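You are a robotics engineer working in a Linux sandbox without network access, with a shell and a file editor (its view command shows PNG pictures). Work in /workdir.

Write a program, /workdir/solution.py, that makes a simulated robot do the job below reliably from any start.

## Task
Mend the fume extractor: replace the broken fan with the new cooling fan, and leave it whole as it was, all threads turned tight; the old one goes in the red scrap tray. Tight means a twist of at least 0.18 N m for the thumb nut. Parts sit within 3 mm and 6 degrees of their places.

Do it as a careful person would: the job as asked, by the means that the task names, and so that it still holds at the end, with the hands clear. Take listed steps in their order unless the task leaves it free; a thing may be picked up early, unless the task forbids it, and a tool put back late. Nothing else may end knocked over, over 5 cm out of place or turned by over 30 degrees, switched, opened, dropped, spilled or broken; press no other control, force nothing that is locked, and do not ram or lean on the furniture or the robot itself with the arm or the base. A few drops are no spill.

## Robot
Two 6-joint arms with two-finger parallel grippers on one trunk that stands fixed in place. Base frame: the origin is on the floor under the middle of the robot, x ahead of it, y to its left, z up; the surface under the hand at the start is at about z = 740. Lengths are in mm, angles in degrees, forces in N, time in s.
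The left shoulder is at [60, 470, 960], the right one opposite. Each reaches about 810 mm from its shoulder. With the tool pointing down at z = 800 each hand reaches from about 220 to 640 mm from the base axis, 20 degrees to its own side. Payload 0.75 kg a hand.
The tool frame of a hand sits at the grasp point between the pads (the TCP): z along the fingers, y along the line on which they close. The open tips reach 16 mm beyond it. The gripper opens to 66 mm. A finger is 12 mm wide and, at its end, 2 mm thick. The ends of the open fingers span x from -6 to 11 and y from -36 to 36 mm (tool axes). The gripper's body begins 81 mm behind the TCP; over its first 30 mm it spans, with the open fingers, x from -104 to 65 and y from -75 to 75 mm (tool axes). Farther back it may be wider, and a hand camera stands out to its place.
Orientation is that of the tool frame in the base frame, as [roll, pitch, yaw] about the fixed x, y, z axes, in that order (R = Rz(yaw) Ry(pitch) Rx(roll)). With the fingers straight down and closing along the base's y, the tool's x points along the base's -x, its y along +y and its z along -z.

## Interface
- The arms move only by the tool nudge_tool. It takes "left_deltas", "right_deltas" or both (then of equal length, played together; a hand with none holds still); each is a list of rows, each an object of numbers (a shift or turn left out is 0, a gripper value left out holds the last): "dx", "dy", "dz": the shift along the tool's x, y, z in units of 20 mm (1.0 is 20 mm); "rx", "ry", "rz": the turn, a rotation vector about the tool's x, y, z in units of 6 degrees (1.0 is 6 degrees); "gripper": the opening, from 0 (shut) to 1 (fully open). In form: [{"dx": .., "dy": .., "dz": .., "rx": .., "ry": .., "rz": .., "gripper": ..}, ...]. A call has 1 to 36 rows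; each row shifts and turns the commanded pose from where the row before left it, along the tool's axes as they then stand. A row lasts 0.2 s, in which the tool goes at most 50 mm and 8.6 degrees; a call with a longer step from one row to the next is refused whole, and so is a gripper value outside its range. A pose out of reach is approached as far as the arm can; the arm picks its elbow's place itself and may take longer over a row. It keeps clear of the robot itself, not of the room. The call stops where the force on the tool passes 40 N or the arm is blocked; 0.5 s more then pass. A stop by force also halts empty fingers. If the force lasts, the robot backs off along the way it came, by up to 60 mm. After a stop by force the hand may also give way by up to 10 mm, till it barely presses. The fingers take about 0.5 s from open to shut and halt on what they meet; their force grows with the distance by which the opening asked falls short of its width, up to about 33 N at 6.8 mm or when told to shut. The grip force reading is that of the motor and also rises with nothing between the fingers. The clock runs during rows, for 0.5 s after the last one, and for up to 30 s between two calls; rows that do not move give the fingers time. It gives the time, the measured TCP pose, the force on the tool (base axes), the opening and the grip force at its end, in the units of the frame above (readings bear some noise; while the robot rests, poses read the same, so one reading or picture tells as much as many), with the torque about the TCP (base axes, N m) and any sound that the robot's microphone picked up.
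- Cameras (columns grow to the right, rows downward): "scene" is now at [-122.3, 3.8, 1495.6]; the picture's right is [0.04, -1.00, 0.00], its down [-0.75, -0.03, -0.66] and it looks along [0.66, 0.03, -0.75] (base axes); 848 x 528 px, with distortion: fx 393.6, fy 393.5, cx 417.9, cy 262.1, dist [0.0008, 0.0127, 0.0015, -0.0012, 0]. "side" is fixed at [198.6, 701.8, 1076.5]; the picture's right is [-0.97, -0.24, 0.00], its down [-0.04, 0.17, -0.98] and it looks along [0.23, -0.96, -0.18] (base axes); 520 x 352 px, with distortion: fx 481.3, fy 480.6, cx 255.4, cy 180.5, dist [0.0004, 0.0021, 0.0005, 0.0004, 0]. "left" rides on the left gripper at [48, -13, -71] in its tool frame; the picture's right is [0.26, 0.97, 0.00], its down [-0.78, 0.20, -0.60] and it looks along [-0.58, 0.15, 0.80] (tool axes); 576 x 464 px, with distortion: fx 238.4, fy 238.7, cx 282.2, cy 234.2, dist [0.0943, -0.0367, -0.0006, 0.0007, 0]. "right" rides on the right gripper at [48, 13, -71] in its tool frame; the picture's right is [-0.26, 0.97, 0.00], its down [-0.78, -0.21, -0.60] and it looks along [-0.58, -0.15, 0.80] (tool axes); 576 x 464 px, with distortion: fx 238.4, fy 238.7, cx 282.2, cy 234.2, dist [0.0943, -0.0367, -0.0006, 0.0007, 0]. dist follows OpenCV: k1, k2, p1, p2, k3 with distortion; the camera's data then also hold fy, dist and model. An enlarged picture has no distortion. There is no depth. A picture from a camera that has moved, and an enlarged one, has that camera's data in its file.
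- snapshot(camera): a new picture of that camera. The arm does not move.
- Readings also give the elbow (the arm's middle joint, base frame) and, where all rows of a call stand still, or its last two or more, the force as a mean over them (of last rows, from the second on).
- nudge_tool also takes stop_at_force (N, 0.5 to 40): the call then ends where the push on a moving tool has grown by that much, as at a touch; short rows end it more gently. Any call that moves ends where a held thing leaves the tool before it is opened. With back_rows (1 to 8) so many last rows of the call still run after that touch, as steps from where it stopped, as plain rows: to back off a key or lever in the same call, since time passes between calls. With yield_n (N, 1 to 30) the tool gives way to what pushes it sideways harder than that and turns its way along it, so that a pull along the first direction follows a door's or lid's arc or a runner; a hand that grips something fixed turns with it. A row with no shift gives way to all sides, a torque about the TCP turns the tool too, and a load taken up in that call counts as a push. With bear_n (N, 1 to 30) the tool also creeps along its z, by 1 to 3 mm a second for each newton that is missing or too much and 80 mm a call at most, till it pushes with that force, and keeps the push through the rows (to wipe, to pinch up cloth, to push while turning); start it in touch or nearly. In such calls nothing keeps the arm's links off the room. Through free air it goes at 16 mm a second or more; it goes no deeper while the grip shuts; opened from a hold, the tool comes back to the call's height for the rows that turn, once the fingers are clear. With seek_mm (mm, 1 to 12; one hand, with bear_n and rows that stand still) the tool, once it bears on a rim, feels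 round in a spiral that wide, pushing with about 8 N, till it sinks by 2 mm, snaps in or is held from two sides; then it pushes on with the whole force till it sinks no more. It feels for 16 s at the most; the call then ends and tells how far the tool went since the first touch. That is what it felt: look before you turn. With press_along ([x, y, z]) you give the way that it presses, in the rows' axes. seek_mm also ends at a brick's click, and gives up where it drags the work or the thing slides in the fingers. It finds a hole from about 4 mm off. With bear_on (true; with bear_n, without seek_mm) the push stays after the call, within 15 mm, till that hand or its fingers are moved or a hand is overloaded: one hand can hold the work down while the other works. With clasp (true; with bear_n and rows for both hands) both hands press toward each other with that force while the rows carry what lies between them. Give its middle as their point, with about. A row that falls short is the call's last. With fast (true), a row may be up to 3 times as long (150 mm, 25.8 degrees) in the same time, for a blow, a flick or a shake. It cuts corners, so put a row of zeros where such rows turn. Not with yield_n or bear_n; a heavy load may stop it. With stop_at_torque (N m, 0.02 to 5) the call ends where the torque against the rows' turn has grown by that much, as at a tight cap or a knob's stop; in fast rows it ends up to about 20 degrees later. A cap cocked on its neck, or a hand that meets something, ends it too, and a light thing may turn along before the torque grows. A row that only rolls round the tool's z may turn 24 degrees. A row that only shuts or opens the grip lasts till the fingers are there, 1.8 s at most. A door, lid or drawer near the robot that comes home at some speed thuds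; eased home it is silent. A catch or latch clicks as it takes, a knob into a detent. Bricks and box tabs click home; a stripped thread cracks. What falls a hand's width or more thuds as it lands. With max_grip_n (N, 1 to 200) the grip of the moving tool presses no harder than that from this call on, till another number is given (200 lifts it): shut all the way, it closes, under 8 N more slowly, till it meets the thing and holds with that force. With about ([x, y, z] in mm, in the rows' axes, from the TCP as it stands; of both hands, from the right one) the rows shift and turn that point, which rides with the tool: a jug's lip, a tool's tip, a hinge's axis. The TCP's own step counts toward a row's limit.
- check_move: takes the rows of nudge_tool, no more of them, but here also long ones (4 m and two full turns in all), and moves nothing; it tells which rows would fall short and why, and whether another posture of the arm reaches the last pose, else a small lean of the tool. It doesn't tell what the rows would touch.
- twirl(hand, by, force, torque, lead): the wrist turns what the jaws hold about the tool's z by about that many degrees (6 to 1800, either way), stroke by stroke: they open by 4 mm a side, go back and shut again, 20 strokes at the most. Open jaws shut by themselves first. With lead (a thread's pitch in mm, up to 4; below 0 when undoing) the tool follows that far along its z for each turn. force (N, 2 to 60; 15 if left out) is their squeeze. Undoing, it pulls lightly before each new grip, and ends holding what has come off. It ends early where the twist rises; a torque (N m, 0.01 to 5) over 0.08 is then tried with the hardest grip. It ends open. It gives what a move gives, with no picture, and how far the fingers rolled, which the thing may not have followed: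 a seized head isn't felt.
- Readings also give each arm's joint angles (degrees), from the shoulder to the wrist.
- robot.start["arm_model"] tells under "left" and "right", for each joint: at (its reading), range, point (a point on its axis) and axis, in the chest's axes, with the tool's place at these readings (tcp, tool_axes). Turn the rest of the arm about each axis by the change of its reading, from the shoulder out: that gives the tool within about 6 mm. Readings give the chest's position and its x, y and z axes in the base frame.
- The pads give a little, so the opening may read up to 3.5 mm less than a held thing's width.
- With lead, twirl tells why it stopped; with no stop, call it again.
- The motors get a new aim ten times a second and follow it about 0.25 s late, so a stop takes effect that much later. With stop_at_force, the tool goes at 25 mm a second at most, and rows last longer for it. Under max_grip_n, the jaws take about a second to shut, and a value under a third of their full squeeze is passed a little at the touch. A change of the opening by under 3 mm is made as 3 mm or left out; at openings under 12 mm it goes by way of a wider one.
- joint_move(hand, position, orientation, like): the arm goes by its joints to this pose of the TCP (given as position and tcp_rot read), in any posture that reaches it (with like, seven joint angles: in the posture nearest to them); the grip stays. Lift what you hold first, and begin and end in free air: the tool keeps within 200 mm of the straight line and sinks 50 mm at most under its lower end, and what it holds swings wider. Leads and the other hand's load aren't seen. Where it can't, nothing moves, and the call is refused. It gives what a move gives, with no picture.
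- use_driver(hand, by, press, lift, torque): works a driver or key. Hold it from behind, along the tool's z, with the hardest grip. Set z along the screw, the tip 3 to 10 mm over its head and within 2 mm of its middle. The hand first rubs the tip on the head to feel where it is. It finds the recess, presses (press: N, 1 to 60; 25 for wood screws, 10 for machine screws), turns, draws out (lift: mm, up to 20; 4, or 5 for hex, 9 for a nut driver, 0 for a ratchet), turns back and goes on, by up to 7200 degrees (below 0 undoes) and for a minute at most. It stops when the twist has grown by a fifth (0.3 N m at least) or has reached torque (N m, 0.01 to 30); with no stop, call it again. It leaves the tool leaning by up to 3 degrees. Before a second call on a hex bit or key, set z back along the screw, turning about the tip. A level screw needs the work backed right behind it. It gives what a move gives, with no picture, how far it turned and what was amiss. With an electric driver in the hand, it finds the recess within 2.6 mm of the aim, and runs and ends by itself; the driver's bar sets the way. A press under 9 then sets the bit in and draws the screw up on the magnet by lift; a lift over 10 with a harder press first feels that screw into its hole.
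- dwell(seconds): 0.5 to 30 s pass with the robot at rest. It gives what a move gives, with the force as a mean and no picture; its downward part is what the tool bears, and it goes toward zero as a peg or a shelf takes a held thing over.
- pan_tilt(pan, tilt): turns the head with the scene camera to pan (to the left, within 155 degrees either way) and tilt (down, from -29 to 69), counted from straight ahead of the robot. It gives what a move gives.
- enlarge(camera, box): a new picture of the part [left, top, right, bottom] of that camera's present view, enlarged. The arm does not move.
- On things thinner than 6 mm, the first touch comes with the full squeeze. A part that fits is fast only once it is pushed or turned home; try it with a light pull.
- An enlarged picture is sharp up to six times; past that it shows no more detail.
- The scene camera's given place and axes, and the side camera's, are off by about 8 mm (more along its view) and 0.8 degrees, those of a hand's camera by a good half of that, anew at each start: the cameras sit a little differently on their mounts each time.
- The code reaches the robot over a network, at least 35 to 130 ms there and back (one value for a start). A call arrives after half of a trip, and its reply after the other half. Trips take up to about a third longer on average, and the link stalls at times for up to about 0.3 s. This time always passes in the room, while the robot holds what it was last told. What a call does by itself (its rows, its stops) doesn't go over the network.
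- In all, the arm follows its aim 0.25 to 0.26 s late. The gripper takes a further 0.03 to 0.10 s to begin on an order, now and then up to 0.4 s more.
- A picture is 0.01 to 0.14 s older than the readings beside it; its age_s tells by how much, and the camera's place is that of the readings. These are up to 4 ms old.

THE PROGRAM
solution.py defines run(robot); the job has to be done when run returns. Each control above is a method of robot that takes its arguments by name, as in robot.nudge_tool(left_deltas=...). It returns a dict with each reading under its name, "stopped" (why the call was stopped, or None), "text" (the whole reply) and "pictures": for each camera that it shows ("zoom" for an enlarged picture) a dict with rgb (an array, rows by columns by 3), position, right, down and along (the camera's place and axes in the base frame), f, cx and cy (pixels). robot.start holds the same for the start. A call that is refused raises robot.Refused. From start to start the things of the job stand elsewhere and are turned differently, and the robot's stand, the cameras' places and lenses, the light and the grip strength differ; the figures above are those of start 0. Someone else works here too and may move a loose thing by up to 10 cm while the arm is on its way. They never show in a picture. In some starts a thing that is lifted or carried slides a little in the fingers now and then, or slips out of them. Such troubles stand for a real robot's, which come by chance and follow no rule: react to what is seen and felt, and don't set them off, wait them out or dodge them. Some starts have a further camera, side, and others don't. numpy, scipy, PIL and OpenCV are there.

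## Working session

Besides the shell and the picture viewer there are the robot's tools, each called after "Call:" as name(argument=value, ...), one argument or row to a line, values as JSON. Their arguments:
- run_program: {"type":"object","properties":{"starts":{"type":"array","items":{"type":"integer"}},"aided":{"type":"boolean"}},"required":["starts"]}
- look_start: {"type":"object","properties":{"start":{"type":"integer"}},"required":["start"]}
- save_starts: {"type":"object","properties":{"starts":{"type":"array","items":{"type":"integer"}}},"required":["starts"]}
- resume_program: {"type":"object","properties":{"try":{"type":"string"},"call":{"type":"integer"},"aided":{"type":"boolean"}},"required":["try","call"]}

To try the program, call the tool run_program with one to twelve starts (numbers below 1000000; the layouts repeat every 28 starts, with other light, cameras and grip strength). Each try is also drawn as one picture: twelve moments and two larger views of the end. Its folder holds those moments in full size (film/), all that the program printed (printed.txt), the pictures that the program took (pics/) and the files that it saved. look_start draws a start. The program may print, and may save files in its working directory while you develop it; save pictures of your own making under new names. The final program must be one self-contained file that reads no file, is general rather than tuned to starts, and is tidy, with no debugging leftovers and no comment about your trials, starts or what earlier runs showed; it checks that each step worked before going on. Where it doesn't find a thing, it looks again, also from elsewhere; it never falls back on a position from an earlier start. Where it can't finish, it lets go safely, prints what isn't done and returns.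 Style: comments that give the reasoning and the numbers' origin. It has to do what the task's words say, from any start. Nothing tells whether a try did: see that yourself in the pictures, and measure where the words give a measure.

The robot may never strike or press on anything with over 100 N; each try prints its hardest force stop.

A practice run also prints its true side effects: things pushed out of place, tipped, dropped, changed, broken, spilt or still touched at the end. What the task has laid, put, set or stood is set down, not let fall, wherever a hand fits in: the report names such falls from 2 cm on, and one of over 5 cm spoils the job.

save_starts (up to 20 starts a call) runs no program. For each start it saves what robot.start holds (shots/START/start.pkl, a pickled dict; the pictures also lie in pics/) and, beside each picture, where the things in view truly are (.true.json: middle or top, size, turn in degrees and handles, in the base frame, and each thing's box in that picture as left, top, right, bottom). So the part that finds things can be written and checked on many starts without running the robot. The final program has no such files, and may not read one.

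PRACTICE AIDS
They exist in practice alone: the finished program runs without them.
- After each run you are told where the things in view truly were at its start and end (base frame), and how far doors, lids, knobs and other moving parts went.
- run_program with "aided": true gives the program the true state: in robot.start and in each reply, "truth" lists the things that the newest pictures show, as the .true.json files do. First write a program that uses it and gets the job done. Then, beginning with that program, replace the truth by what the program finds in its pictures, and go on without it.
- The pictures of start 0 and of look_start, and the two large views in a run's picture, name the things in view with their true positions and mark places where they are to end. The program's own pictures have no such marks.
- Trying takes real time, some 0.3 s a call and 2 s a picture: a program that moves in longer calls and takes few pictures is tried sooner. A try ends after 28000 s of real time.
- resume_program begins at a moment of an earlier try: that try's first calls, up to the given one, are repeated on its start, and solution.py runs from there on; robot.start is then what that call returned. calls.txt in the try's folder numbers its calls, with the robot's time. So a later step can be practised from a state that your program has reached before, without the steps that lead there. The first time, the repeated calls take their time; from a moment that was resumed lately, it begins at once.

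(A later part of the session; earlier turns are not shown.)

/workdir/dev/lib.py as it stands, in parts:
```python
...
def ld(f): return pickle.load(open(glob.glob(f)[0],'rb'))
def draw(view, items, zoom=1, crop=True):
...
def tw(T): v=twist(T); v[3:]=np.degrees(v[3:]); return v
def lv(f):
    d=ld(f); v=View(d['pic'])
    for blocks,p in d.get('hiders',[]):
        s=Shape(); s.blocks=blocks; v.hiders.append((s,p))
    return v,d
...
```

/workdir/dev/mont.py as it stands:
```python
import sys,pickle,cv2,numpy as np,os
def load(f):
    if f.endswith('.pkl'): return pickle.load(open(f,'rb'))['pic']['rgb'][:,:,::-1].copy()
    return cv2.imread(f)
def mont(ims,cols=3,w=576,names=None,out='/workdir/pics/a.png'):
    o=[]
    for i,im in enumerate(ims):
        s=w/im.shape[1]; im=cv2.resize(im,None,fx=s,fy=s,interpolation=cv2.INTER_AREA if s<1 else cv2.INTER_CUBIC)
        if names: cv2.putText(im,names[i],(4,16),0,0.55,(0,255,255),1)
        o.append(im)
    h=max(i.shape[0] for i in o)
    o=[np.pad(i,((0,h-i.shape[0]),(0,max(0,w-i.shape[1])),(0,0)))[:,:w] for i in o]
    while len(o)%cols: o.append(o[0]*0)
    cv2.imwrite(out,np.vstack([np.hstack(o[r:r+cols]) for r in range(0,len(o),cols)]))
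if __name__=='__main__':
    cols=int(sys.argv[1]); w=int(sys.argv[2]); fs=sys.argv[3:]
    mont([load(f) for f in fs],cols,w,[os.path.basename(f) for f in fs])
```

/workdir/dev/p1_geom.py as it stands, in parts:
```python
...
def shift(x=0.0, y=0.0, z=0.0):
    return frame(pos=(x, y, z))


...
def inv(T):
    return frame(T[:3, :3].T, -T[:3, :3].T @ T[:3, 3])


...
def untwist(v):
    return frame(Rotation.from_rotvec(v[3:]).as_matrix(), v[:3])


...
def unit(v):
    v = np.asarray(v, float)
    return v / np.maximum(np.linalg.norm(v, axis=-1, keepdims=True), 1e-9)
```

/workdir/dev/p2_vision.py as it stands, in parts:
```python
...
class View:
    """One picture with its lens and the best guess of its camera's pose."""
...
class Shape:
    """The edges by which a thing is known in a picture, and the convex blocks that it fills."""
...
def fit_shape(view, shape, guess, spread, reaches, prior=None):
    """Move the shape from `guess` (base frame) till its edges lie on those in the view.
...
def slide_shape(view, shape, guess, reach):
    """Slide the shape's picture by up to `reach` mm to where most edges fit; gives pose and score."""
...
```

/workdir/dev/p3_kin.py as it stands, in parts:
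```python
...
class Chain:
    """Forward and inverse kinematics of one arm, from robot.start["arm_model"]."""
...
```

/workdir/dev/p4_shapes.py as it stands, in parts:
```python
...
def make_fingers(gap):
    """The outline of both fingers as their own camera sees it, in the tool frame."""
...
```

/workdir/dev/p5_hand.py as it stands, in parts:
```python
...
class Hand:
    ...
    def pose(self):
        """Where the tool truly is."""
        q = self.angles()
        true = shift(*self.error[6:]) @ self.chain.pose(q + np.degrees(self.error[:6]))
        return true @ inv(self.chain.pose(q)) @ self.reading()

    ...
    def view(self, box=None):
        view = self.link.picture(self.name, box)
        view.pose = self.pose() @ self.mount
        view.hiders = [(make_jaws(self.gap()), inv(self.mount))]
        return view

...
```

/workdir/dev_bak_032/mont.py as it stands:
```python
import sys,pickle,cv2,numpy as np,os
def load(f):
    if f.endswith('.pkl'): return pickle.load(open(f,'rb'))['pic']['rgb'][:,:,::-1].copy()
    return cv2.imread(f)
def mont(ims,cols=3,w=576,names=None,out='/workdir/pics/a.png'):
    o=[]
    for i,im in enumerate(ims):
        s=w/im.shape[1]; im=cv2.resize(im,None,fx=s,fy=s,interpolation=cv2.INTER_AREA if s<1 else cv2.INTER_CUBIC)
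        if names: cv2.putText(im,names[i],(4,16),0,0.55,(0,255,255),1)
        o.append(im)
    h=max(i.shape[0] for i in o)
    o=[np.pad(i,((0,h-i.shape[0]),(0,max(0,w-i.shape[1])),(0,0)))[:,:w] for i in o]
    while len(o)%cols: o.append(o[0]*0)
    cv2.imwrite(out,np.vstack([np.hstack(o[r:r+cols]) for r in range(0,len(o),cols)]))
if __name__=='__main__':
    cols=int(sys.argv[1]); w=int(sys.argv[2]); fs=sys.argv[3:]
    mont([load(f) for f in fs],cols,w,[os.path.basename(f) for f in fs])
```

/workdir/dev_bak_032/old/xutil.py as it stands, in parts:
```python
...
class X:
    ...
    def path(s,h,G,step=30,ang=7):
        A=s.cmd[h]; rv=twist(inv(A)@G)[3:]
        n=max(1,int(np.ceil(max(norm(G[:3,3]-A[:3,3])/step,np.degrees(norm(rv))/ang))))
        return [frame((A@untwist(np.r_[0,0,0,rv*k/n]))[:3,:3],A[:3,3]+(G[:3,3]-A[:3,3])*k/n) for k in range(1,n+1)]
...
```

```bash
cd /workdir; cat > /tmp/a.py <<'EOF'
import sys; sys.path.insert(0,'/workdir/dev')
from lib import *
D,V,mount,ch=ld('/workdir/runs/035_start1/id.pk')
c=Chain.__new__(Chain); c.__dict__.update(ch)
for d in D[:3]: print(d[2],d[3],d[4][:3,3],tw(inv(c.pose(d[2]))@d[4]))
E=np.array([tw(inv(c.pose(d[2]))@d[4]) for d in D]); print('reading vs FK(joints) mean',E.mean(0),'sd',E.std(0))
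print('fine-raw sd',np.std([d[3]-d[2] for d in D],0))
import itertools
for tag,g in itertools.groupby(D[3:],key=lambda d:d[0]):
    g=list(g); j=tag[0]
    print(tag,'lag',' '.join('%.1f'%(d[1]-d[2])[j] for d in g)); print('     q',' '.join('%.1f'%(d[2])[j] for d in g)); 
    ax={1:2,2:2,4:1,3:1,0:1,5:1}[j]; print('   pos',' '.join('%.1f'%(d[4][ax,3]-g[0][4][ax,3]) for d in g))
ims=[]
for gap,p in V:
    v=View(p); v.pose=mount; F=make_fingers(gap); f=fit_shape(v,F,np.eye(4),[5,5,5,.4,.4,.4],(4,3,2,1,.6,.5)); print(gap,f.share,tw(f.pose)); ims.append(draw(v,[(F,np.eye(4))],2,False))
mont(ims,2,900)
EOF
python3 /tmp/a.py
```

```text
[53.3 44.9 47.1  1.  86.7  0.1] [53.31 44.93 47.16  1.   86.65  0.  ] [390.9  20.2 919.8] [ 0.09 -0.07  0.62 -0.    0.04  0.11]
[53.3 44.9 47.1  1.  86.7  0.1] [53.31 44.93 47.16  0.99 86.65  0.1 ] [390.9  20.2 919.8] [ 0.09 -0.07  0.62 -0.01  0.04  0.01]
[53.3 44.9 47.2  1.  86.7  0.1] [53.31 44.89 47.24  0.99 86.61  0.1 ] [390.8  20.3 919.8] [-0.15 -0.1   0.09 -0.01 -0.06  0.01]
reading vs FK(joints) mean [ 0.09 -0.11  0.08  0.    0.    0.01] sd [0.18 0.21 0.31 0.01 0.05 0.04]
fine-raw sd [0.02 0.05 0.1  0.01 0.08 0.04]
(1, 1) lag -1.1 -0.9 -0.7 -0.5 -0.4 -0.3 -0.2 -0.4 -0.3 -0.5 -0.4 -0.6
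     q 44.9 44.9 44.9 44.9 45.0 45.0 45.1 45.5 45.6 46.0 46.0 46.4
   pos 0.0 0.0 1.3 1.3 0.9 -0.1 -1.4 -5.5 -8.2 -9.6 -9.7 -12.8
(1, -1) lag -0.8 -0.9 -1.1 -1.3 -1.5 -1.7 -1.8 -2.0 -2.1 -2.0 -2.1 -2.2 -2.1 -2.3 -2.4 -2.5 -2.1 -2.2 -2.3 -2.5
     q 46.4 46.4 46.4 46.4 46.4 46.4 46.4 46.4 46.3 46.0 45.9 45.9 45.6 45.6 45.5 45.4 44.9 44.8 44.7 44.7
   pos 0.0 0.4 -1.3 -1.3 -0.1 -0.5 -0.4 0.0 0.3 3.5 3.7 4.5 6.9 9.4 11.6 12.1 15.7 16.2 19.0 20.5
(1, 1) lag -2.3 -2.1 -1.9 -1.7 -1.5 -1.4 -1.1 -0.9 -0.9 -0.7 -0.5 -0.3 -0.4 -0.3 -0.2 -0.2 -0.1 -0.5 -0.4 -0.4
     q 44.7 44.7 44.7 44.6 44.6 44.7 44.6 44.6 44.7 44.7 44.7 44.7 45.0 45.0 45.1 45.3 45.4 46.0 46.0 46.2
   pos 0.0 -1.1 -2.5 -1.6 -1.3 -2.1 -1.6 -0.1 -0.4 -2.7 -2.8 -2.9 -6.1 -7.3 -8.0 -10.7 -14.2 -17.0 -17.0 -19.0
(2, 1) lag -0.5 -0.5 -0.5 -0.6 -0.6 -0.5 -0.3 -0.9 -0.8 -0.8 -0.7 -0.6
     q 47.2 47.3 47.4 47.6 47.7 47.7 47.6 48.3 48.3 48.4 48.4 48.4
   pos 0.0 -0.2 -0.8 -2.3 -4.1 -4.1 -4.2 -7.8 -7.9 -8.4 -8.4 -8.5
(2, -1) lag -0.7 -0.6 -0.3 -0.3 -0.4 -1.1 -1.2 -0.9 -1.0 -0.7 -0.1 0.0 0.0 -0.1 -0.2 -0.4 -0.4 -0.4 -0.1 -0.3
     q 48.4 48.2 47.8 47.7 47.7 48.3 48.3 47.9 47.9 47.5 46.8 46.6 46.5 46.5 46.5 46.6 46.5 46.4 46.0 46.1
   pos 0.0 0.7 3.0 3.0 3.1 0.1 0.2 2.1 2.3 4.0 6.8 6.4 6.4 6.2 6.1 6.1 6.7 6.8 8.8 8.6
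(2, 1) lag -0.4 -0.3 -0.2 -0.5 -0.6 -1.0 -0.7 -0.6 -1.0 -1.0 -0.9 -1.0 -1.0 -0.2 0.0 -0.1 -0.3 -0.8 -1.0 -1.1
     q 46.3 46.3 46.3 46.7 46.9 47.4 47.2 47.2 47.7 47.8 47.8 48.0 48.1 47.4 47.3 47.5 47.8 48.4 48.7 48.9
   pos 0.0 -0.1 -0.1 -2.4 -3.6 -6.0 -4.8 -5.0 -7.4 -8.2 -8.1 -9.1 -9.3 -4.9 -4.9 -6.3 -7.7 -10.7 -12.5 -13.4
(4, 1) lag -0.1 -0.2 -0.2 -0.1 0.0 0.1 0.1 0.2 0.4 0.4 0.3 0.3
     q 87.0 87.1 87.2 87.2 87.1 87.1 87.1 87.1 87.0 87.0 87.2 87.2
   pos 0.0 0.0 0.3 0.2 0.7 0.7 0.8 1.6 1.6 1.6 2.4 2.4
(4, -1) lag 0.3 0.2 0.1 0.0 -0.1 -0.1 -0.2 -0.2 -0.3 -0.4 -0.4 -0.5 -0.5 -0.5 -0.4 -0.4 0.1 0.1 0.0 -0.1
     q 87.2 87.2 87.3 87.3 87.3 87.3 87.3 87.3 87.3 87.3 87.3 87.3 87.3 87.2 87.0 87.0 86.4 86.4 86.4 86.4
   pos 0.0 0.0 -0.5 -0.6 -0.6 -0.7 -0.8 -0.8 -0.9 -1.0 -0.9 -1.0 -1.1 -2.2 -2.7 -2.7 -3.2 -3.2 -3.2 -3.4
(4, 1) lag 0.0 0.1 0.1 0.3 0.3 0.4 0.5 -0.2 -0.1 -0.1 0.0 0.1 0.1 0.4 0.4 0.5 0.6 0.6 0.1 0.1
     q 86.4 86.4 86.4 86.3 86.3 86.3 86.3 87.0 87.0 87.0 87.0 87.0 87.0 86.8 86.8 86.8 86.8 86.8 87.4 87.4
   pos 0.0 0.0 -0.1 0.3 0.4 0.4 0.4 1.0 0.9 1.0 1.3 1.3 1.3 2.0 2.0 2.3 2.4 2.4 3.6 3.5
(3, 1) lag 0.1 0.2 0.2 0.3 0.3 0.1 0.1 0.1
     q 0.9 0.9 0.9 0.9 1.0 1.2 1.3 1.3
   pos 0.0 -0.1 -0.8 -0.9 -0.9 -1.0 -1.1 -1.0
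(3, -1) lag 0.1 0.0 -0.0 -0.1 -0.1 -0.1 -0.2 -0.2 -0.3 -0.4 -0.2 -0.3
     q 1.3 1.3 1.3 1.3 1.2 1.2 1.2 1.2 1.2 1.2 1.0 1.0
   pos 0.0 0.0 0.1 0.1 0.5 0.5 0.4 0.2 0.2 0.2 0.5 0.5
(0, 1) lag 0.1 0.1 0.2 0.2 0.3 0.3 0.3 0.2
     q 53.3 53.3 53.3 53.3 53.3 53.3 53.4 53.5
   pos 0.0 0.0 0.0 0.0 -0.1 -0.1 -0.7 -1.2
(0, -1) lag 0.2 0.1 0.1 0.0 -0.0 -0.1 -0.1 -0.2 -0.2 -0.1 -0.1 -0.2
     q 53.5 53.5 53.5 53.5 53.5 53.5 53.5 53.5 53.5 53.3 53.3 53.3
   pos 0.0 0.0 -0.1 -0.1 0.1 -0.1 0.0 0.1 0.1 1.4 1.5 2.1
(5, 1) lag 0.1 0.2 0.3 0.4 0.5 0.3 0.2 0.3
     q 0.1 0.1 0.1 0.1 0.1 0.4 0.6 0.6
   pos 0.0 0.0 0.0 0.0 0.0 0.2 0.4 0.7
(5, -1) lag 0.2 0.1 -0.0 -0.1 -0.2 -0.3 -0.4 -0.3 -0.4 -0.4 -0.2 -0.3
     q 0.6 0.6 0.6 0.6 0.6 0.6 0.6 0.4 0.4 0.3 0.0 0.0
   pos 0.0 -0.1 -0.1 -0.1 -0.1 -0.1 -0.1 -0.5 -0.5 -0.5 -1.1 -1.1
66.0 1.0 [ 1.94  1.31 -5.67 -0.35  0.06  0.7 ]
38.0 0.7948717948717948 [ 1.95  1.27 -5.75 -0.35 -0.07  0.69]
24.0 0.7948717948717948 [  4.02  -0.34 -11.4   -0.11   0.14  -0.48]
0.0 0.24358974358974358 [-0.2  -0.39  0.14  0.02  0.17  0.01]
```

View /workdir/pics/a.png

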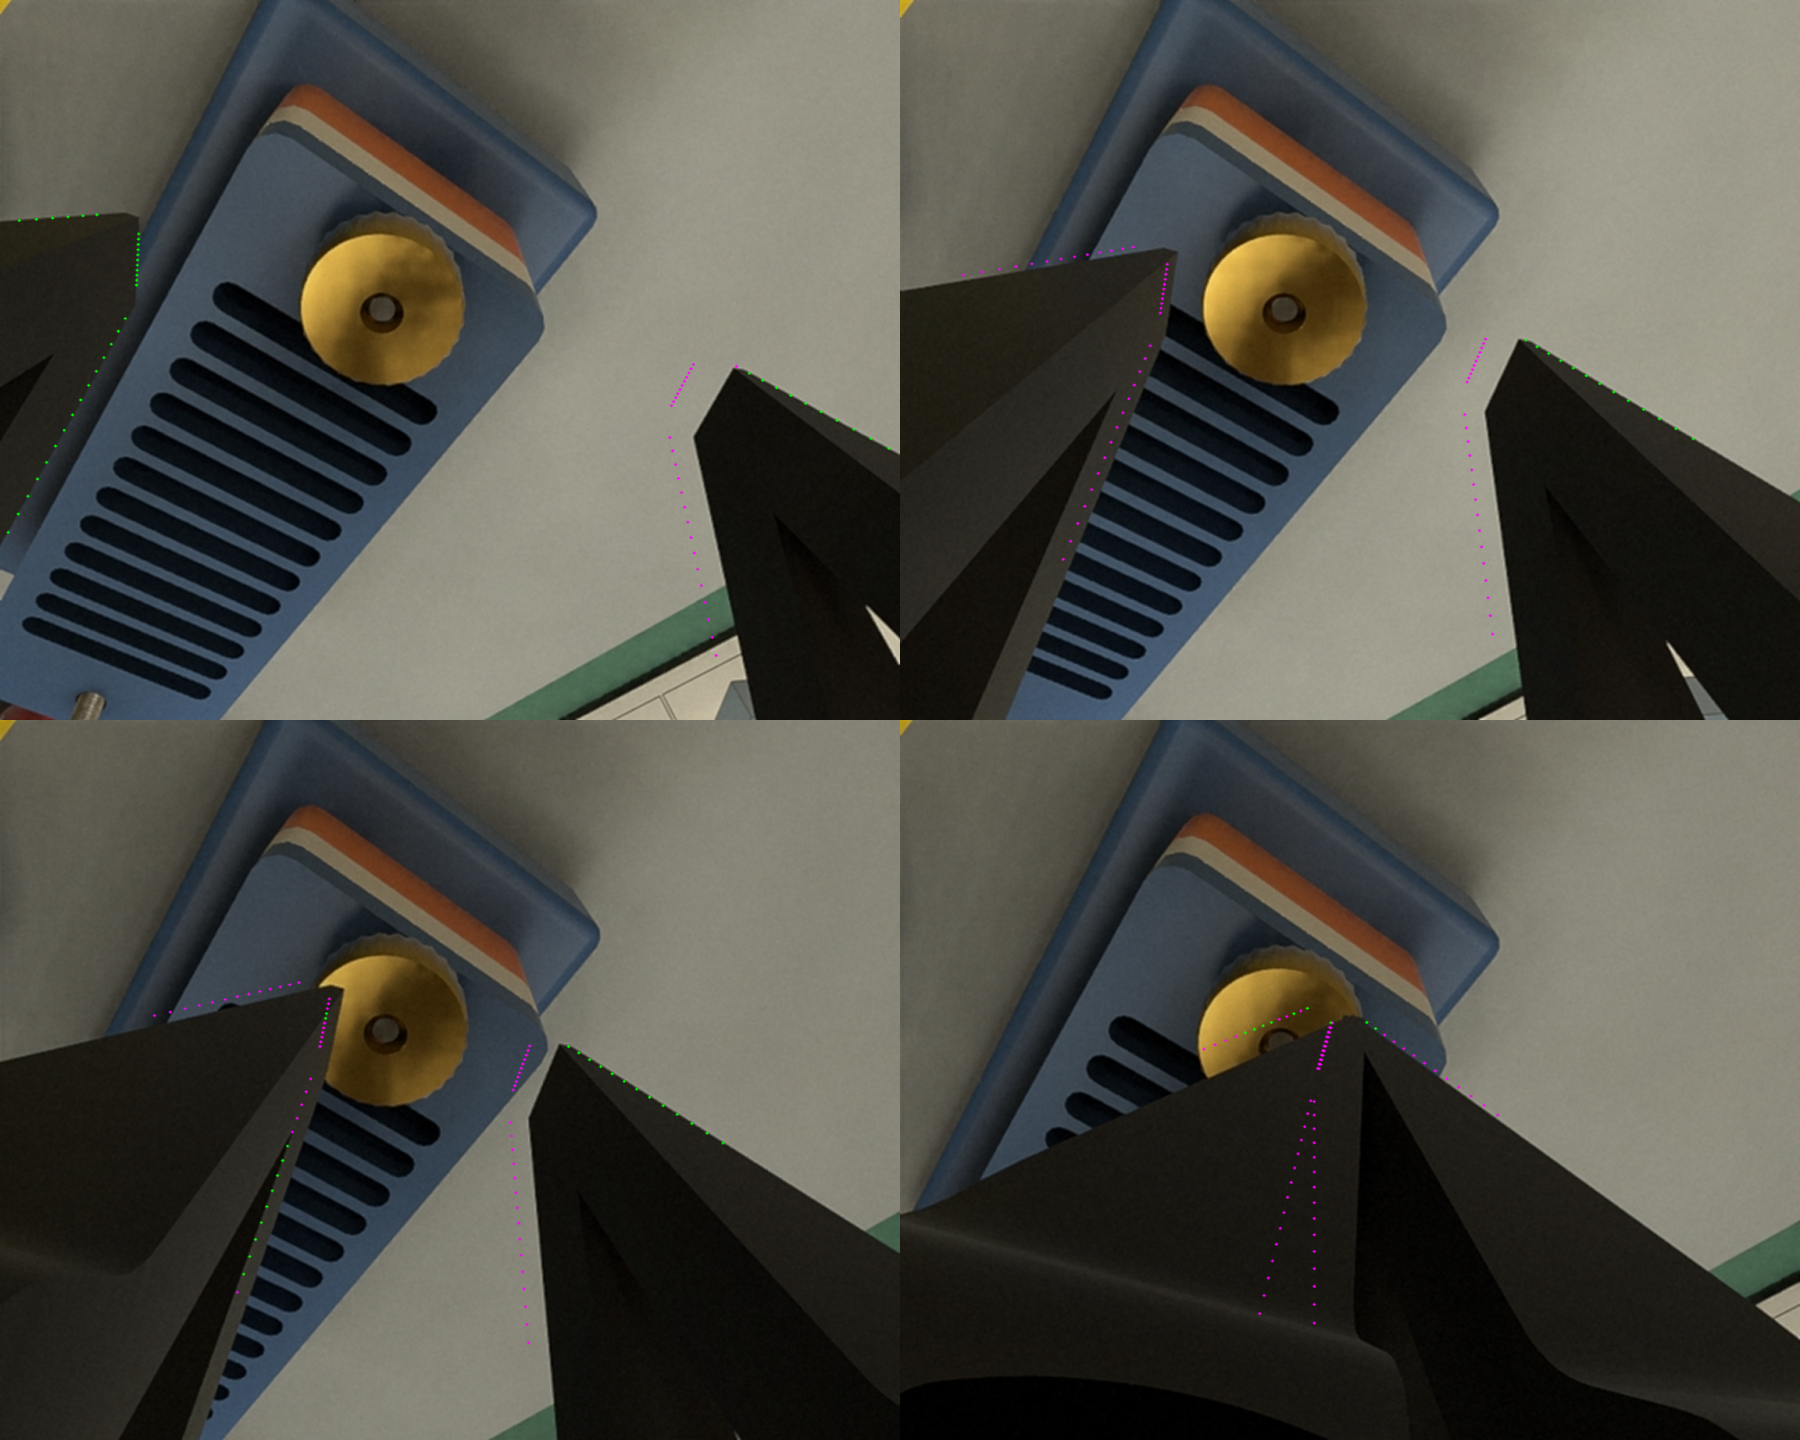

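```bash
cd /workdir; cat > /tmp/a.py <<'EOF'
import sys; sys.path.insert(0,'/workdir/dev')
from lib import *
D,V,mount,ch=ld('/workdir/runs/035_start1/id.pk')
c=Chain.__new__(Chain); c.__dict__.update(ch)
np.set_printoptions(precision=1)
for d in [d for d in D if d[0] in ((4,-1),(4,1))][12:44:1]+[d for d in D if d[0]==(2,-1)][:14]:
    A=c.pose(d[1]); print(d[0],'aim',np.round(d[1][[1,2,4]],2).tolist(),'q',d[2][[1,2,4]],'lag',(d[1]-d[2])[[1,2,4]],'pos err',A[:3,3]-d[4][:3,3],'F',d[5])
EOF
python3 /tmp/a.py
```

```text
(4, -1) aim [45.82, 47.83, 87.48] q [46.8 48.7 87.2] lag [-1.  -0.9  0.3] pos err [ 1.9 -3.3 14. ] F [-1.4  3.1 -1.5]
(4, -1) aim [45.82, 47.83, 87.42] q [46.8 48.7 87.2] lag [-1.  -0.9  0.2] pos err [ 2.  -3.5 13.9] F [-2.2  3.2 -1.6]
(4, -1) aim [45.82, 47.83, 87.36] q [46.8 48.5 87.3] lag [-1.  -0.7  0.1] pos err [ 1.7 -3.1 12.6] F [-0.5 -0.5 -0.9]
(4, -1) aim [45.82, 47.83, 87.3] q [46.8 48.5 87.3] lag [-1.  -0.7  0. ] pos err [ 1.9 -3.2 12.5] F [-0.8  0.6 -0.6]
(4, -1) aim [45.82, 47.83, 87.24] q [46.8 48.5 87.3] lag [-1.  -0.7 -0.1] pos err [ 2.  -3.4 12.4] F [-3.1  5.2 -0.7]
(4, -1) aim [45.82, 47.83, 87.18] q [46.8 48.5 87.3] lag [-1.  -0.7 -0.1] pos err [ 2.1 -3.4 12.4] F [-3.1  2.7  0. ]
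(4, -1) aim [45.82, 47.83, 87.12] q [46.8 48.4 87.3] lag [-1.  -0.6 -0.2] pos err [ 2.1 -3.5 12.3] F [-2.8  2.7 -0.9]
(4, -1) aim [45.82, 47.83, 87.06] q [46.8 48.4 87.3] lag [-1.  -0.6 -0.2] pos err [ 2.3 -3.7 12.2] F [-2.9  4.3 -1. ]
(4, -1) aim [45.82, 47.83, 87.0] q [46.8 48.4 87.3] lag [-1.  -0.6 -0.3] pos err [ 2.3 -3.7 12.2] F [-3.   3.6 -0.5]
(4, -1) aim [45.82, 47.83, 86.94] q [46.8 48.4 87.3] lag [-1.  -0.6 -0.4] pos err [ 2.3 -3.8 12.1] F [-3.2  3.7  0. ]
(4, -1) aim [45.82, 47.83, 86.88] q [46.8 48.4 87.3] lag [-1.  -0.6 -0.4] pos err [ 2.3 -4.1 12. ] F [-2.1  3.7 -0.2]
(4, -1) aim [45.82, 47.83, 86.82] q [46.8 48.4 87.3] lag [-1.  -0.6 -0.5] pos err [ 2.4 -4.1 12. ] F [-1.7  3.9 -1.1]
(4, -1) aim [45.82, 47.83, 86.76] q [46.8 48.3 87.3] lag [-1.  -0.5 -0.5] pos err [ 2.5 -4.2 11.9] F [-3.9  6.  -0.9]
(4, -1) aim [45.82, 47.83, 86.7] q [46.8 48.1 87.2] lag [-1.  -0.3 -0.5] pos err [ 2.  -3.3 11.1] F [0.  0.4 0. ]
(4, -1) aim [45.82, 47.83, 86.64] q [46.8 48.1 87. ] lag [-1.  -0.3 -0.4] pos err [ 1.8 -2.9 11.2] F [0.1 0.5 1. ]
(4, -1) aim [45.82, 47.83, 86.58] q [46.8 48.1 87. ] lag [-1.  -0.3 -0.4] pos err [ 1.9 -3.1 11.1] F [-5.   5.9 -1.2]
(4, -1) aim [45.82, 47.83, 86.52] q [46.8 48.4 86.4] lag [-1.  -0.6  0.1] pos err [ 1.4 -2.8 12.5] F [ 3.8 -5.1  0.9]
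(4, -1) aim [45.82, 47.83, 86.46] q [46.8 48.4 86.4] lag [-1.  -0.6  0.1] pos err [ 1.5 -2.9 12.6] F [ 0.8 -0.6 -0.2]
(4, -1) aim [45.82, 47.83, 86.4] q [46.8 48.4 86.4] lag [-1.  -0.6  0. ] pos err [ 1.6 -3.1 12.6] F [0.5 1.5 0.7]
(4, -1) aim [45.82, 47.83, 86.34] q [46.8 48.4 86.4] lag [-1.  -0.6 -0.1] pos err [ 1.7 -3.1 12.4] F [-4.9  6.9 -0.6]
(4, 1) aim [45.82, 47.83, 86.4] q [46.8 48.3 86.4] lag [-1.  -0.5  0. ] pos err [ 1.5 -2.8 12.3] F [-1.7  2.3 -0.8]
(4, 1) aim [45.82, 47.83, 86.46] q [46.8 48.3 86.4] lag [-1.  -0.5  0.1] pos err [ 1.3 -2.6 12.3] F [-0.9  1.2 -0.3]
(4, 1) aim [45.82, 47.83, 86.52] q [46.8 48.3 86.4] lag [-1.  -0.5  0.1] pos err [ 1.2 -2.4 12.3] F [ 1.4 -2.   1.2]
(4, 1) aim [45.82, 47.83, 86.58] q [46.8 48.6 86.3] lag [-1.  -0.8  0.3] pos err [ 1.5 -2.6 13.9] F [ 3.9 -6.1  1.7]
(4, 1) aim [45.82, 47.83, 86.64] q [46.8 48.6 86.3] lag [-1.  -0.8  0.3] pos err [ 1.3 -2.5 13.9] F [ 5.1 -5.   2.2]
(4, 1) aim [45.82, 47.83, 86.7] q [46.8 48.6 86.3] lag [-1.  -0.8  0.4] pos err [ 1.2 -2.4 14. ] F [ 4.7 -6.4  1. ]
(4, 1) aim [45.82, 47.83, 86.76] q [46.8 48.6 86.3] lag [-1.  -0.8  0.5] pos err [ 1.2 -2.2 14. ] F [ 3.6 -5.9  1. ]
(4, 1) aim [45.82, 47.83, 86.82] q [46.8 48.3 87. ] lag [-1.  -0.5 -0.2] pos err [ 1.7 -2.6 11.5] F [-4.4  6.9 -2.1]
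(4, 1) aim [45.82, 47.83, 86.88] q [46.8 48.2 87. ] lag [-1.  -0.4 -0.1] pos err [ 1.4 -2.4 11.5] F [ 1.1 -1.2  0.8]
(4, 1) aim [45.82, 47.83, 86.94] q [46.8 48.2 87. ] lag [-1.  -0.4 -0.1] pos err [ 1.3 -2.3 11.5] F [ 1.5 -1.4  1.7]
(4, 1) aim [45.82, 47.83, 87.0] q [46.8 48.3 87. ] lag [-1.  -0.5  0. ] pos err [ 1.5 -2.4 12. ] F [ 3.8 -5.4  2.4]
(4, 1) aim [45.82, 47.83, 87.06] q [46.8 48.3 87. ] lag [-1.  -0.5  0.1] pos err [ 1.3 -2.3 12.4] F [ 2.8 -3.   0.9]
(2, -1) aim [45.82, 47.73, 86.82] q [46.5 48.4 86.6] lag [-0.7 -0.7  0.2] pos err [ 1.2 -2.7 10. ] F [-2.3  3.9  0.2]
(2, -1) aim [45.82, 47.63, 86.82] q [46.5 48.2 86.8] lag [-0.7 -0.6  0. ] pos err [ 1.2 -2.3  9.8] F [-7.   7.4 -0.9]
(2, -1) aim [45.82, 47.53, 86.82] q [46.5 47.8 87.1] lag [-0.7 -0.3 -0.3] pos err [ 1.3 -2.5  8.1] F [-5.7  8.9 -1.6]
(2, -1) aim [45.82, 47.43, 86.82] q [46.5 47.7 87.1] lag [-0.7 -0.3 -0.3] pos err [ 1.4 -2.8  8.6] F [-4.   6.3 -1.3]
(2, -1) aim [45.82, 47.33, 86.82] q [46.5 47.7 87.2] lag [-0.7 -0.4 -0.4] pos err [ 1.8 -3.2  9. ] F [-6.1  9.4 -2.4]
(2, -1) aim [45.82, 47.23, 86.82] q [46.5 48.3 86.4] lag [-0.7 -1.1  0.4] pos err [ 1.5 -2.9 12.5] F [-0.9  0.6  0.3]
(2, -1) aim [45.82, 47.13, 86.82] q [46.5 48.3 86.4] lag [-0.7 -1.2  0.4] pos err [ 1.8 -3.2 13. ] F [-2.1  2.3 -1.4]
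(2, -1) aim [45.82, 47.03, 86.82] q [46.5 47.9 86.5] lag [-0.7 -0.9  0.3] pos err [ 1.6 -2.7 11.6] F [-5.1  7.5 -2.5]
(2, -1) aim [45.82, 46.93, 86.82] q [46.5 47.9 86.5] lag [-0.7 -1.   0.3] pos err [ 1.8 -2.9 11.9] F [-5.7  6.7 -1.7]
(2, -1) aim [45.82, 46.83, 86.82] q [46.5 47.5 86.8] lag [-0.7 -0.7  0. ] pos err [ 1.6 -2.9 10.7] F [-5.9  7.5 -1.1]
(2, -1) aim [45.82, 46.73, 86.82] q [46.7 46.8 87.2] lag [-0.9 -0.1 -0.4] pos err [ 1.  -2.4  8.5] F [-6.7  9.7 -1.5]
(2, -1) aim [45.82, 46.63, 86.82] q [46.8 46.6 87.3] lag [-1.   0.  -0.5] pos err [ 1.1 -2.3  9.4] F [-6.2  8.8 -1.3]
(2, -1) aim [45.82, 46.53, 86.82] q [46.8 46.5 87.3] lag [-1.   0.  -0.5] pos err [ 1.  -2.8  9.9] F [-0.3  0.8  1.3]
(2, -1) aim [45.82, 46.43, 86.82] q [46.8 46.5 86.9] lag [-1.  -0.1 -0.1] pos err [ 0.3 -1.7 10.6] F [ 2.4 -2.9  1.3]
```

```bash
cd /workdir; cat > /tmp/a.py <<'EOF'
import sys,time; sys.path.insert(0,'/workdir/dev')
from lib import *
def shp(d): s=Shape(); s.__dict__.update(d); return s
def sight2(view, plain, full, guess, reach, spread, depths):
    fine = (3, 2, 1.5, 0.8, 0.6)
    fits = [fit_shape(view, full, guess, spread, fine)]
    ray=unit(guess[:3,3]-view.pose[:3,3])
    for depth in (None,)+depths:
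        if max(fit.share for fit in fits) < (0.88 if not depth else 0.75):
            start = guess if depth is None else slide_shape(view, plain, shift(*depth*reach*ray)@guess, reach)[0]
            rough = fit_shape(view, plain, start, np.array(spread)*(1 if not depth else 0.3), (6, 4, 3, 2) if reach > 6 else (3, 2))
            fits.append(fit_shape(view, full, rough.pose, spread, fine, start))
    return fits
for f in sorted(glob.glob('/workdir/runs/03[01]*/v*.pkl')):
    v,d=lv(f); t=time.time()
    fits=sight2(v,shp(d['plain']),shp(d['full']),d['guess'],d['reach'],d['spread'],(0,-0.25,0.25,0.01))
    b=max(fits,key=lambda f:f.share)
    print(f[14:],d['reach'],' '.join('%.2f'%x.share for x in fits),b.count,tw(inv(d['guess'])@b.pose),'%.1fs'%(time.time()-t))
EOF
python3 /tmp/a.py
```

```text
031_start0/v0156_1.pkl 28.0 0.00 0.36 0.63 0.38 0.76 31 [-12.65  -5.65  -3.63  -1.27   4.95   0.32] 0.1s
031_start0/v0161_2.pkl 28.0 0.70 0.70 0.70 0.70 0.70 0.70 147 [-0.5  -0.07 -0.09 -0.28  0.15  0.03] 0.2s
031_start0/v0186_3.pkl 6 0.66 0.66 0.66 0.66 0.66 0.66 123 [-0.02 -0.03  0.03  0.02  0.1  -0.07] 0.1s
031_start0/v0190_4.pkl 28.0 0.67 0.67 0.67 0.68 0.67 0.67 227 [-0.43  0.17  0.06  0.18  0.12  0.15] 0.3s
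031_start0/v0278_5.pkl 12 0.37 0.36 0.65 0.64 0.65 0.65 182 [-2.23  7.51 -4.96  0.64 -0.76  0.  ] 0.2s
031_start0/v0290_6.pkl 12 0.62 0.63 0.63 0.62 0.64 0.63 178 [ 0.13  0.38 -4.61  0.66 -0.7   0.04] 0.2s
031_start0/v0301_7.pkl 12 0.64 0.65 0.64 0.65 0.65 0.65 180 [ 0.09  0.05 -1.39  0.59 -0.76  0.07] 0.2s
031_start0/v0312_8.pkl 12 0.63 0.63 0.63 0.63 0.63 0.63 176 [-0.14 -0.18 -1.72  0.73 -0.69 -0.14] 0.3s
031_start12/v0163_1.pkl 6 0.68 0.68 0.68 0.68 0.68 0.68 121 [ 0.11 -0.1  -0.07 -0.35 -0.1  -0.05] 0.2s
031_start12/v0321_2.pkl 6 0.67 0.67 0.67 0.80 43 [ 1.   -0.34  0.99  0.99  0.68  0.29] 0.1s
031_start12/v0326_3.pkl 6 0.67 0.65 0.67 0.69 0.69 0.67 38 [ 0.29 -0.68 -1.2  -0.63  0.25  0.09] 0.1s
031_start2/v0011_1.pkl 55 0.44 0.48 0.51 0.57 0.50 0.51 420 [28.92 -9.62 -8.4  -4.5  -2.82 -4.21] 0.4s
031_start20/v0145_1.pkl 28.0 0.64 0.64 0.64 0.64 0.64 0.64 161 [ 0.41 -0.12  0.62  0.24 -0.62 -0.01] 0.3s
031_start20/v0168_2.pkl 6 0.69 0.69 0.69 0.69 0.69 0.69 137 [-0.06 -0.02  0.03 -0.05  0.09  0.01] 0.1s
031_start20/v0207_3.pkl 12 0.29 0.39 0.64 0.65 0.64 0.64 176 [-9.95 -1.2  -2.43  0.22  0.56  0.2 ] 0.2s
031_start20/v0263_4.pkl 6 0.58 0.58 0.55 0.55 0.60 0.58 32 [-0.5  -3.51  2.62  1.73  0.26 -0.25] 0.1s
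031_start20/v0266_5.pkl 6 0.50 0.50 0.46 0.46 0.39 0.46 26 [-0.13  0.35 -1.74 -7.23  3.28  0.02] 0.1s
031_start20/v0269_6.pkl 6 0.46 0.46 0.48 0.46 0.44 0.46 24 [ 0.76  0.98  6.27  5.62 -1.01 -0.02] 0.1s
031_start7/v0157_1.pkl 6 0.67 0.67 0.67 0.67 0.67 0.67 111 [ 0.05 -0.02 -0.03 -0.   -0.1   0.03] 0.1s
031_start7/v0157_2.pkl 28.0 0.49 0.66 0.66 0.71 0.73 0.66 30 [-2.67 -5.81 -3.7  -0.6   0.29 -0.19] 0.1s
031_start7/v0168_3.pkl 28.0 0.06 0.08 0.14 0.25 0.12 0.17 29 [-35.75 -21.78  15.31  -8.58  19.13  -5.17] 0.2s
031_start7/v0172_4.pkl 12 0.33 0.33 0.68 0.69 0.69 0.68 188 [-2.27  6.54 -2.27  0.4  -0.28  0.89] 0.2s
031_start7/v0172_5.pkl 12 0.04 0.04 0.11 0.11 0.10 0.11 26 [-6.45 -8.82  3.46 -0.55  0.7  -3.68] 0.2s
```

```bash
cd /workdir; cat > /tmp/a.py <<'EOF'
import sys,time; sys.path.insert(0,'/workdir/dev')
from lib import *
def shp(d): s=Shape(); s.__dict__.update(d); return s
def sight2(view, plain, full, guess, reach, spread):
    fine = (3, 2, 1.5, 0.8, 0.6)
    fits = [fit_shape(view, full, guess, spread, fine)]
    rng=np.random.default_rng(0)
    for k in range(12):
        if max(fit.share for fit in fits) < (0.88 if k<2 else 0.75):
            start = guess @ untwist((k>1)*rng.normal(0,0.6,6)*np.r_[spread[:3],np.radians(spread[3:])])
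            if k: start = slide_shape(view, plain, start, reach)[0]
            rough = fit_shape(view, plain, start, spread, (6, 4, 3, 2) if reach > 6 else (3, 2))
            fits.append(fit_shape(view, full, rough.pose, spread, fine, start))
    return fits
for f in ['031_start2/v0011_1','031_start0/v0156_1','031_start7/v0157_2','031_start20/v0266_5','031_start20/v0269_6']:
    v,d=lv('/workdir/runs/'+f+'.pkl'); t=time.time()
    fits=sight2(v,shp(d['plain']),shp(d['full']),d['guess'],d['reach'],d['spread'])
    b=max(fits,key=lambda f:f.share)
    print(f,d['reach'],' '.join('%.2f'%x.share for x in fits),b.count,tw(inv(d['guess'])@b.pose),'%.1fs'%(time.time()-t))
    if 'start2/' in f:
        s=slide_shape(v,shp(d['plain']),d['guess'],55); print(tw(inv(d['guess'])@s[0]),s[1])
        mont([draw(v,[(shp(d['plain']),P)],3) for P in (d['guess'],s[0],b.pose)],3,500)
EOF
python3 /tmp/a.py
```

```text
031_start2/v0011_1 55 0.44 0.48 0.51 0.82 643 [ 16.01  -8.53 -12.08  -5.62  -1.88  -3.98] 0.3s
[ 24.15  -2.77 -16.44  -0.94  -5.11  -0.52] 0.5457940574382276
031_start0/v0156_1 28.0 0.00 0.36 0.63 0.79 46 [-11.08  -7.91  -3.94  -5.5   -0.62  -0.07] 0.1s
031_start7/v0157_2 28.0 0.49 0.66 0.66 0.73 0.57 0.67 0.75 30 [-1.31 -5.69 -1.08 -0.45 -0.77 -0.17] 0.2s
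031_start20/v0266_5 6 0.50 0.50 0.46 0.44 0.42 0.44 0.48 0.42 0.31 0.35 0.42 0.46 0.50 26 [-0.13  0.35 -1.74 -7.23  3.28  0.02] 0.3s
031_start20/v0269_6 6 0.46 0.46 0.48 0.48 0.48 0.46 0.44 0.48 0.41 0.46 0.50 0.42 0.46 25 [ 2.45  1.75  5.22  5.07 -7.77 -1.22] 0.2s
```

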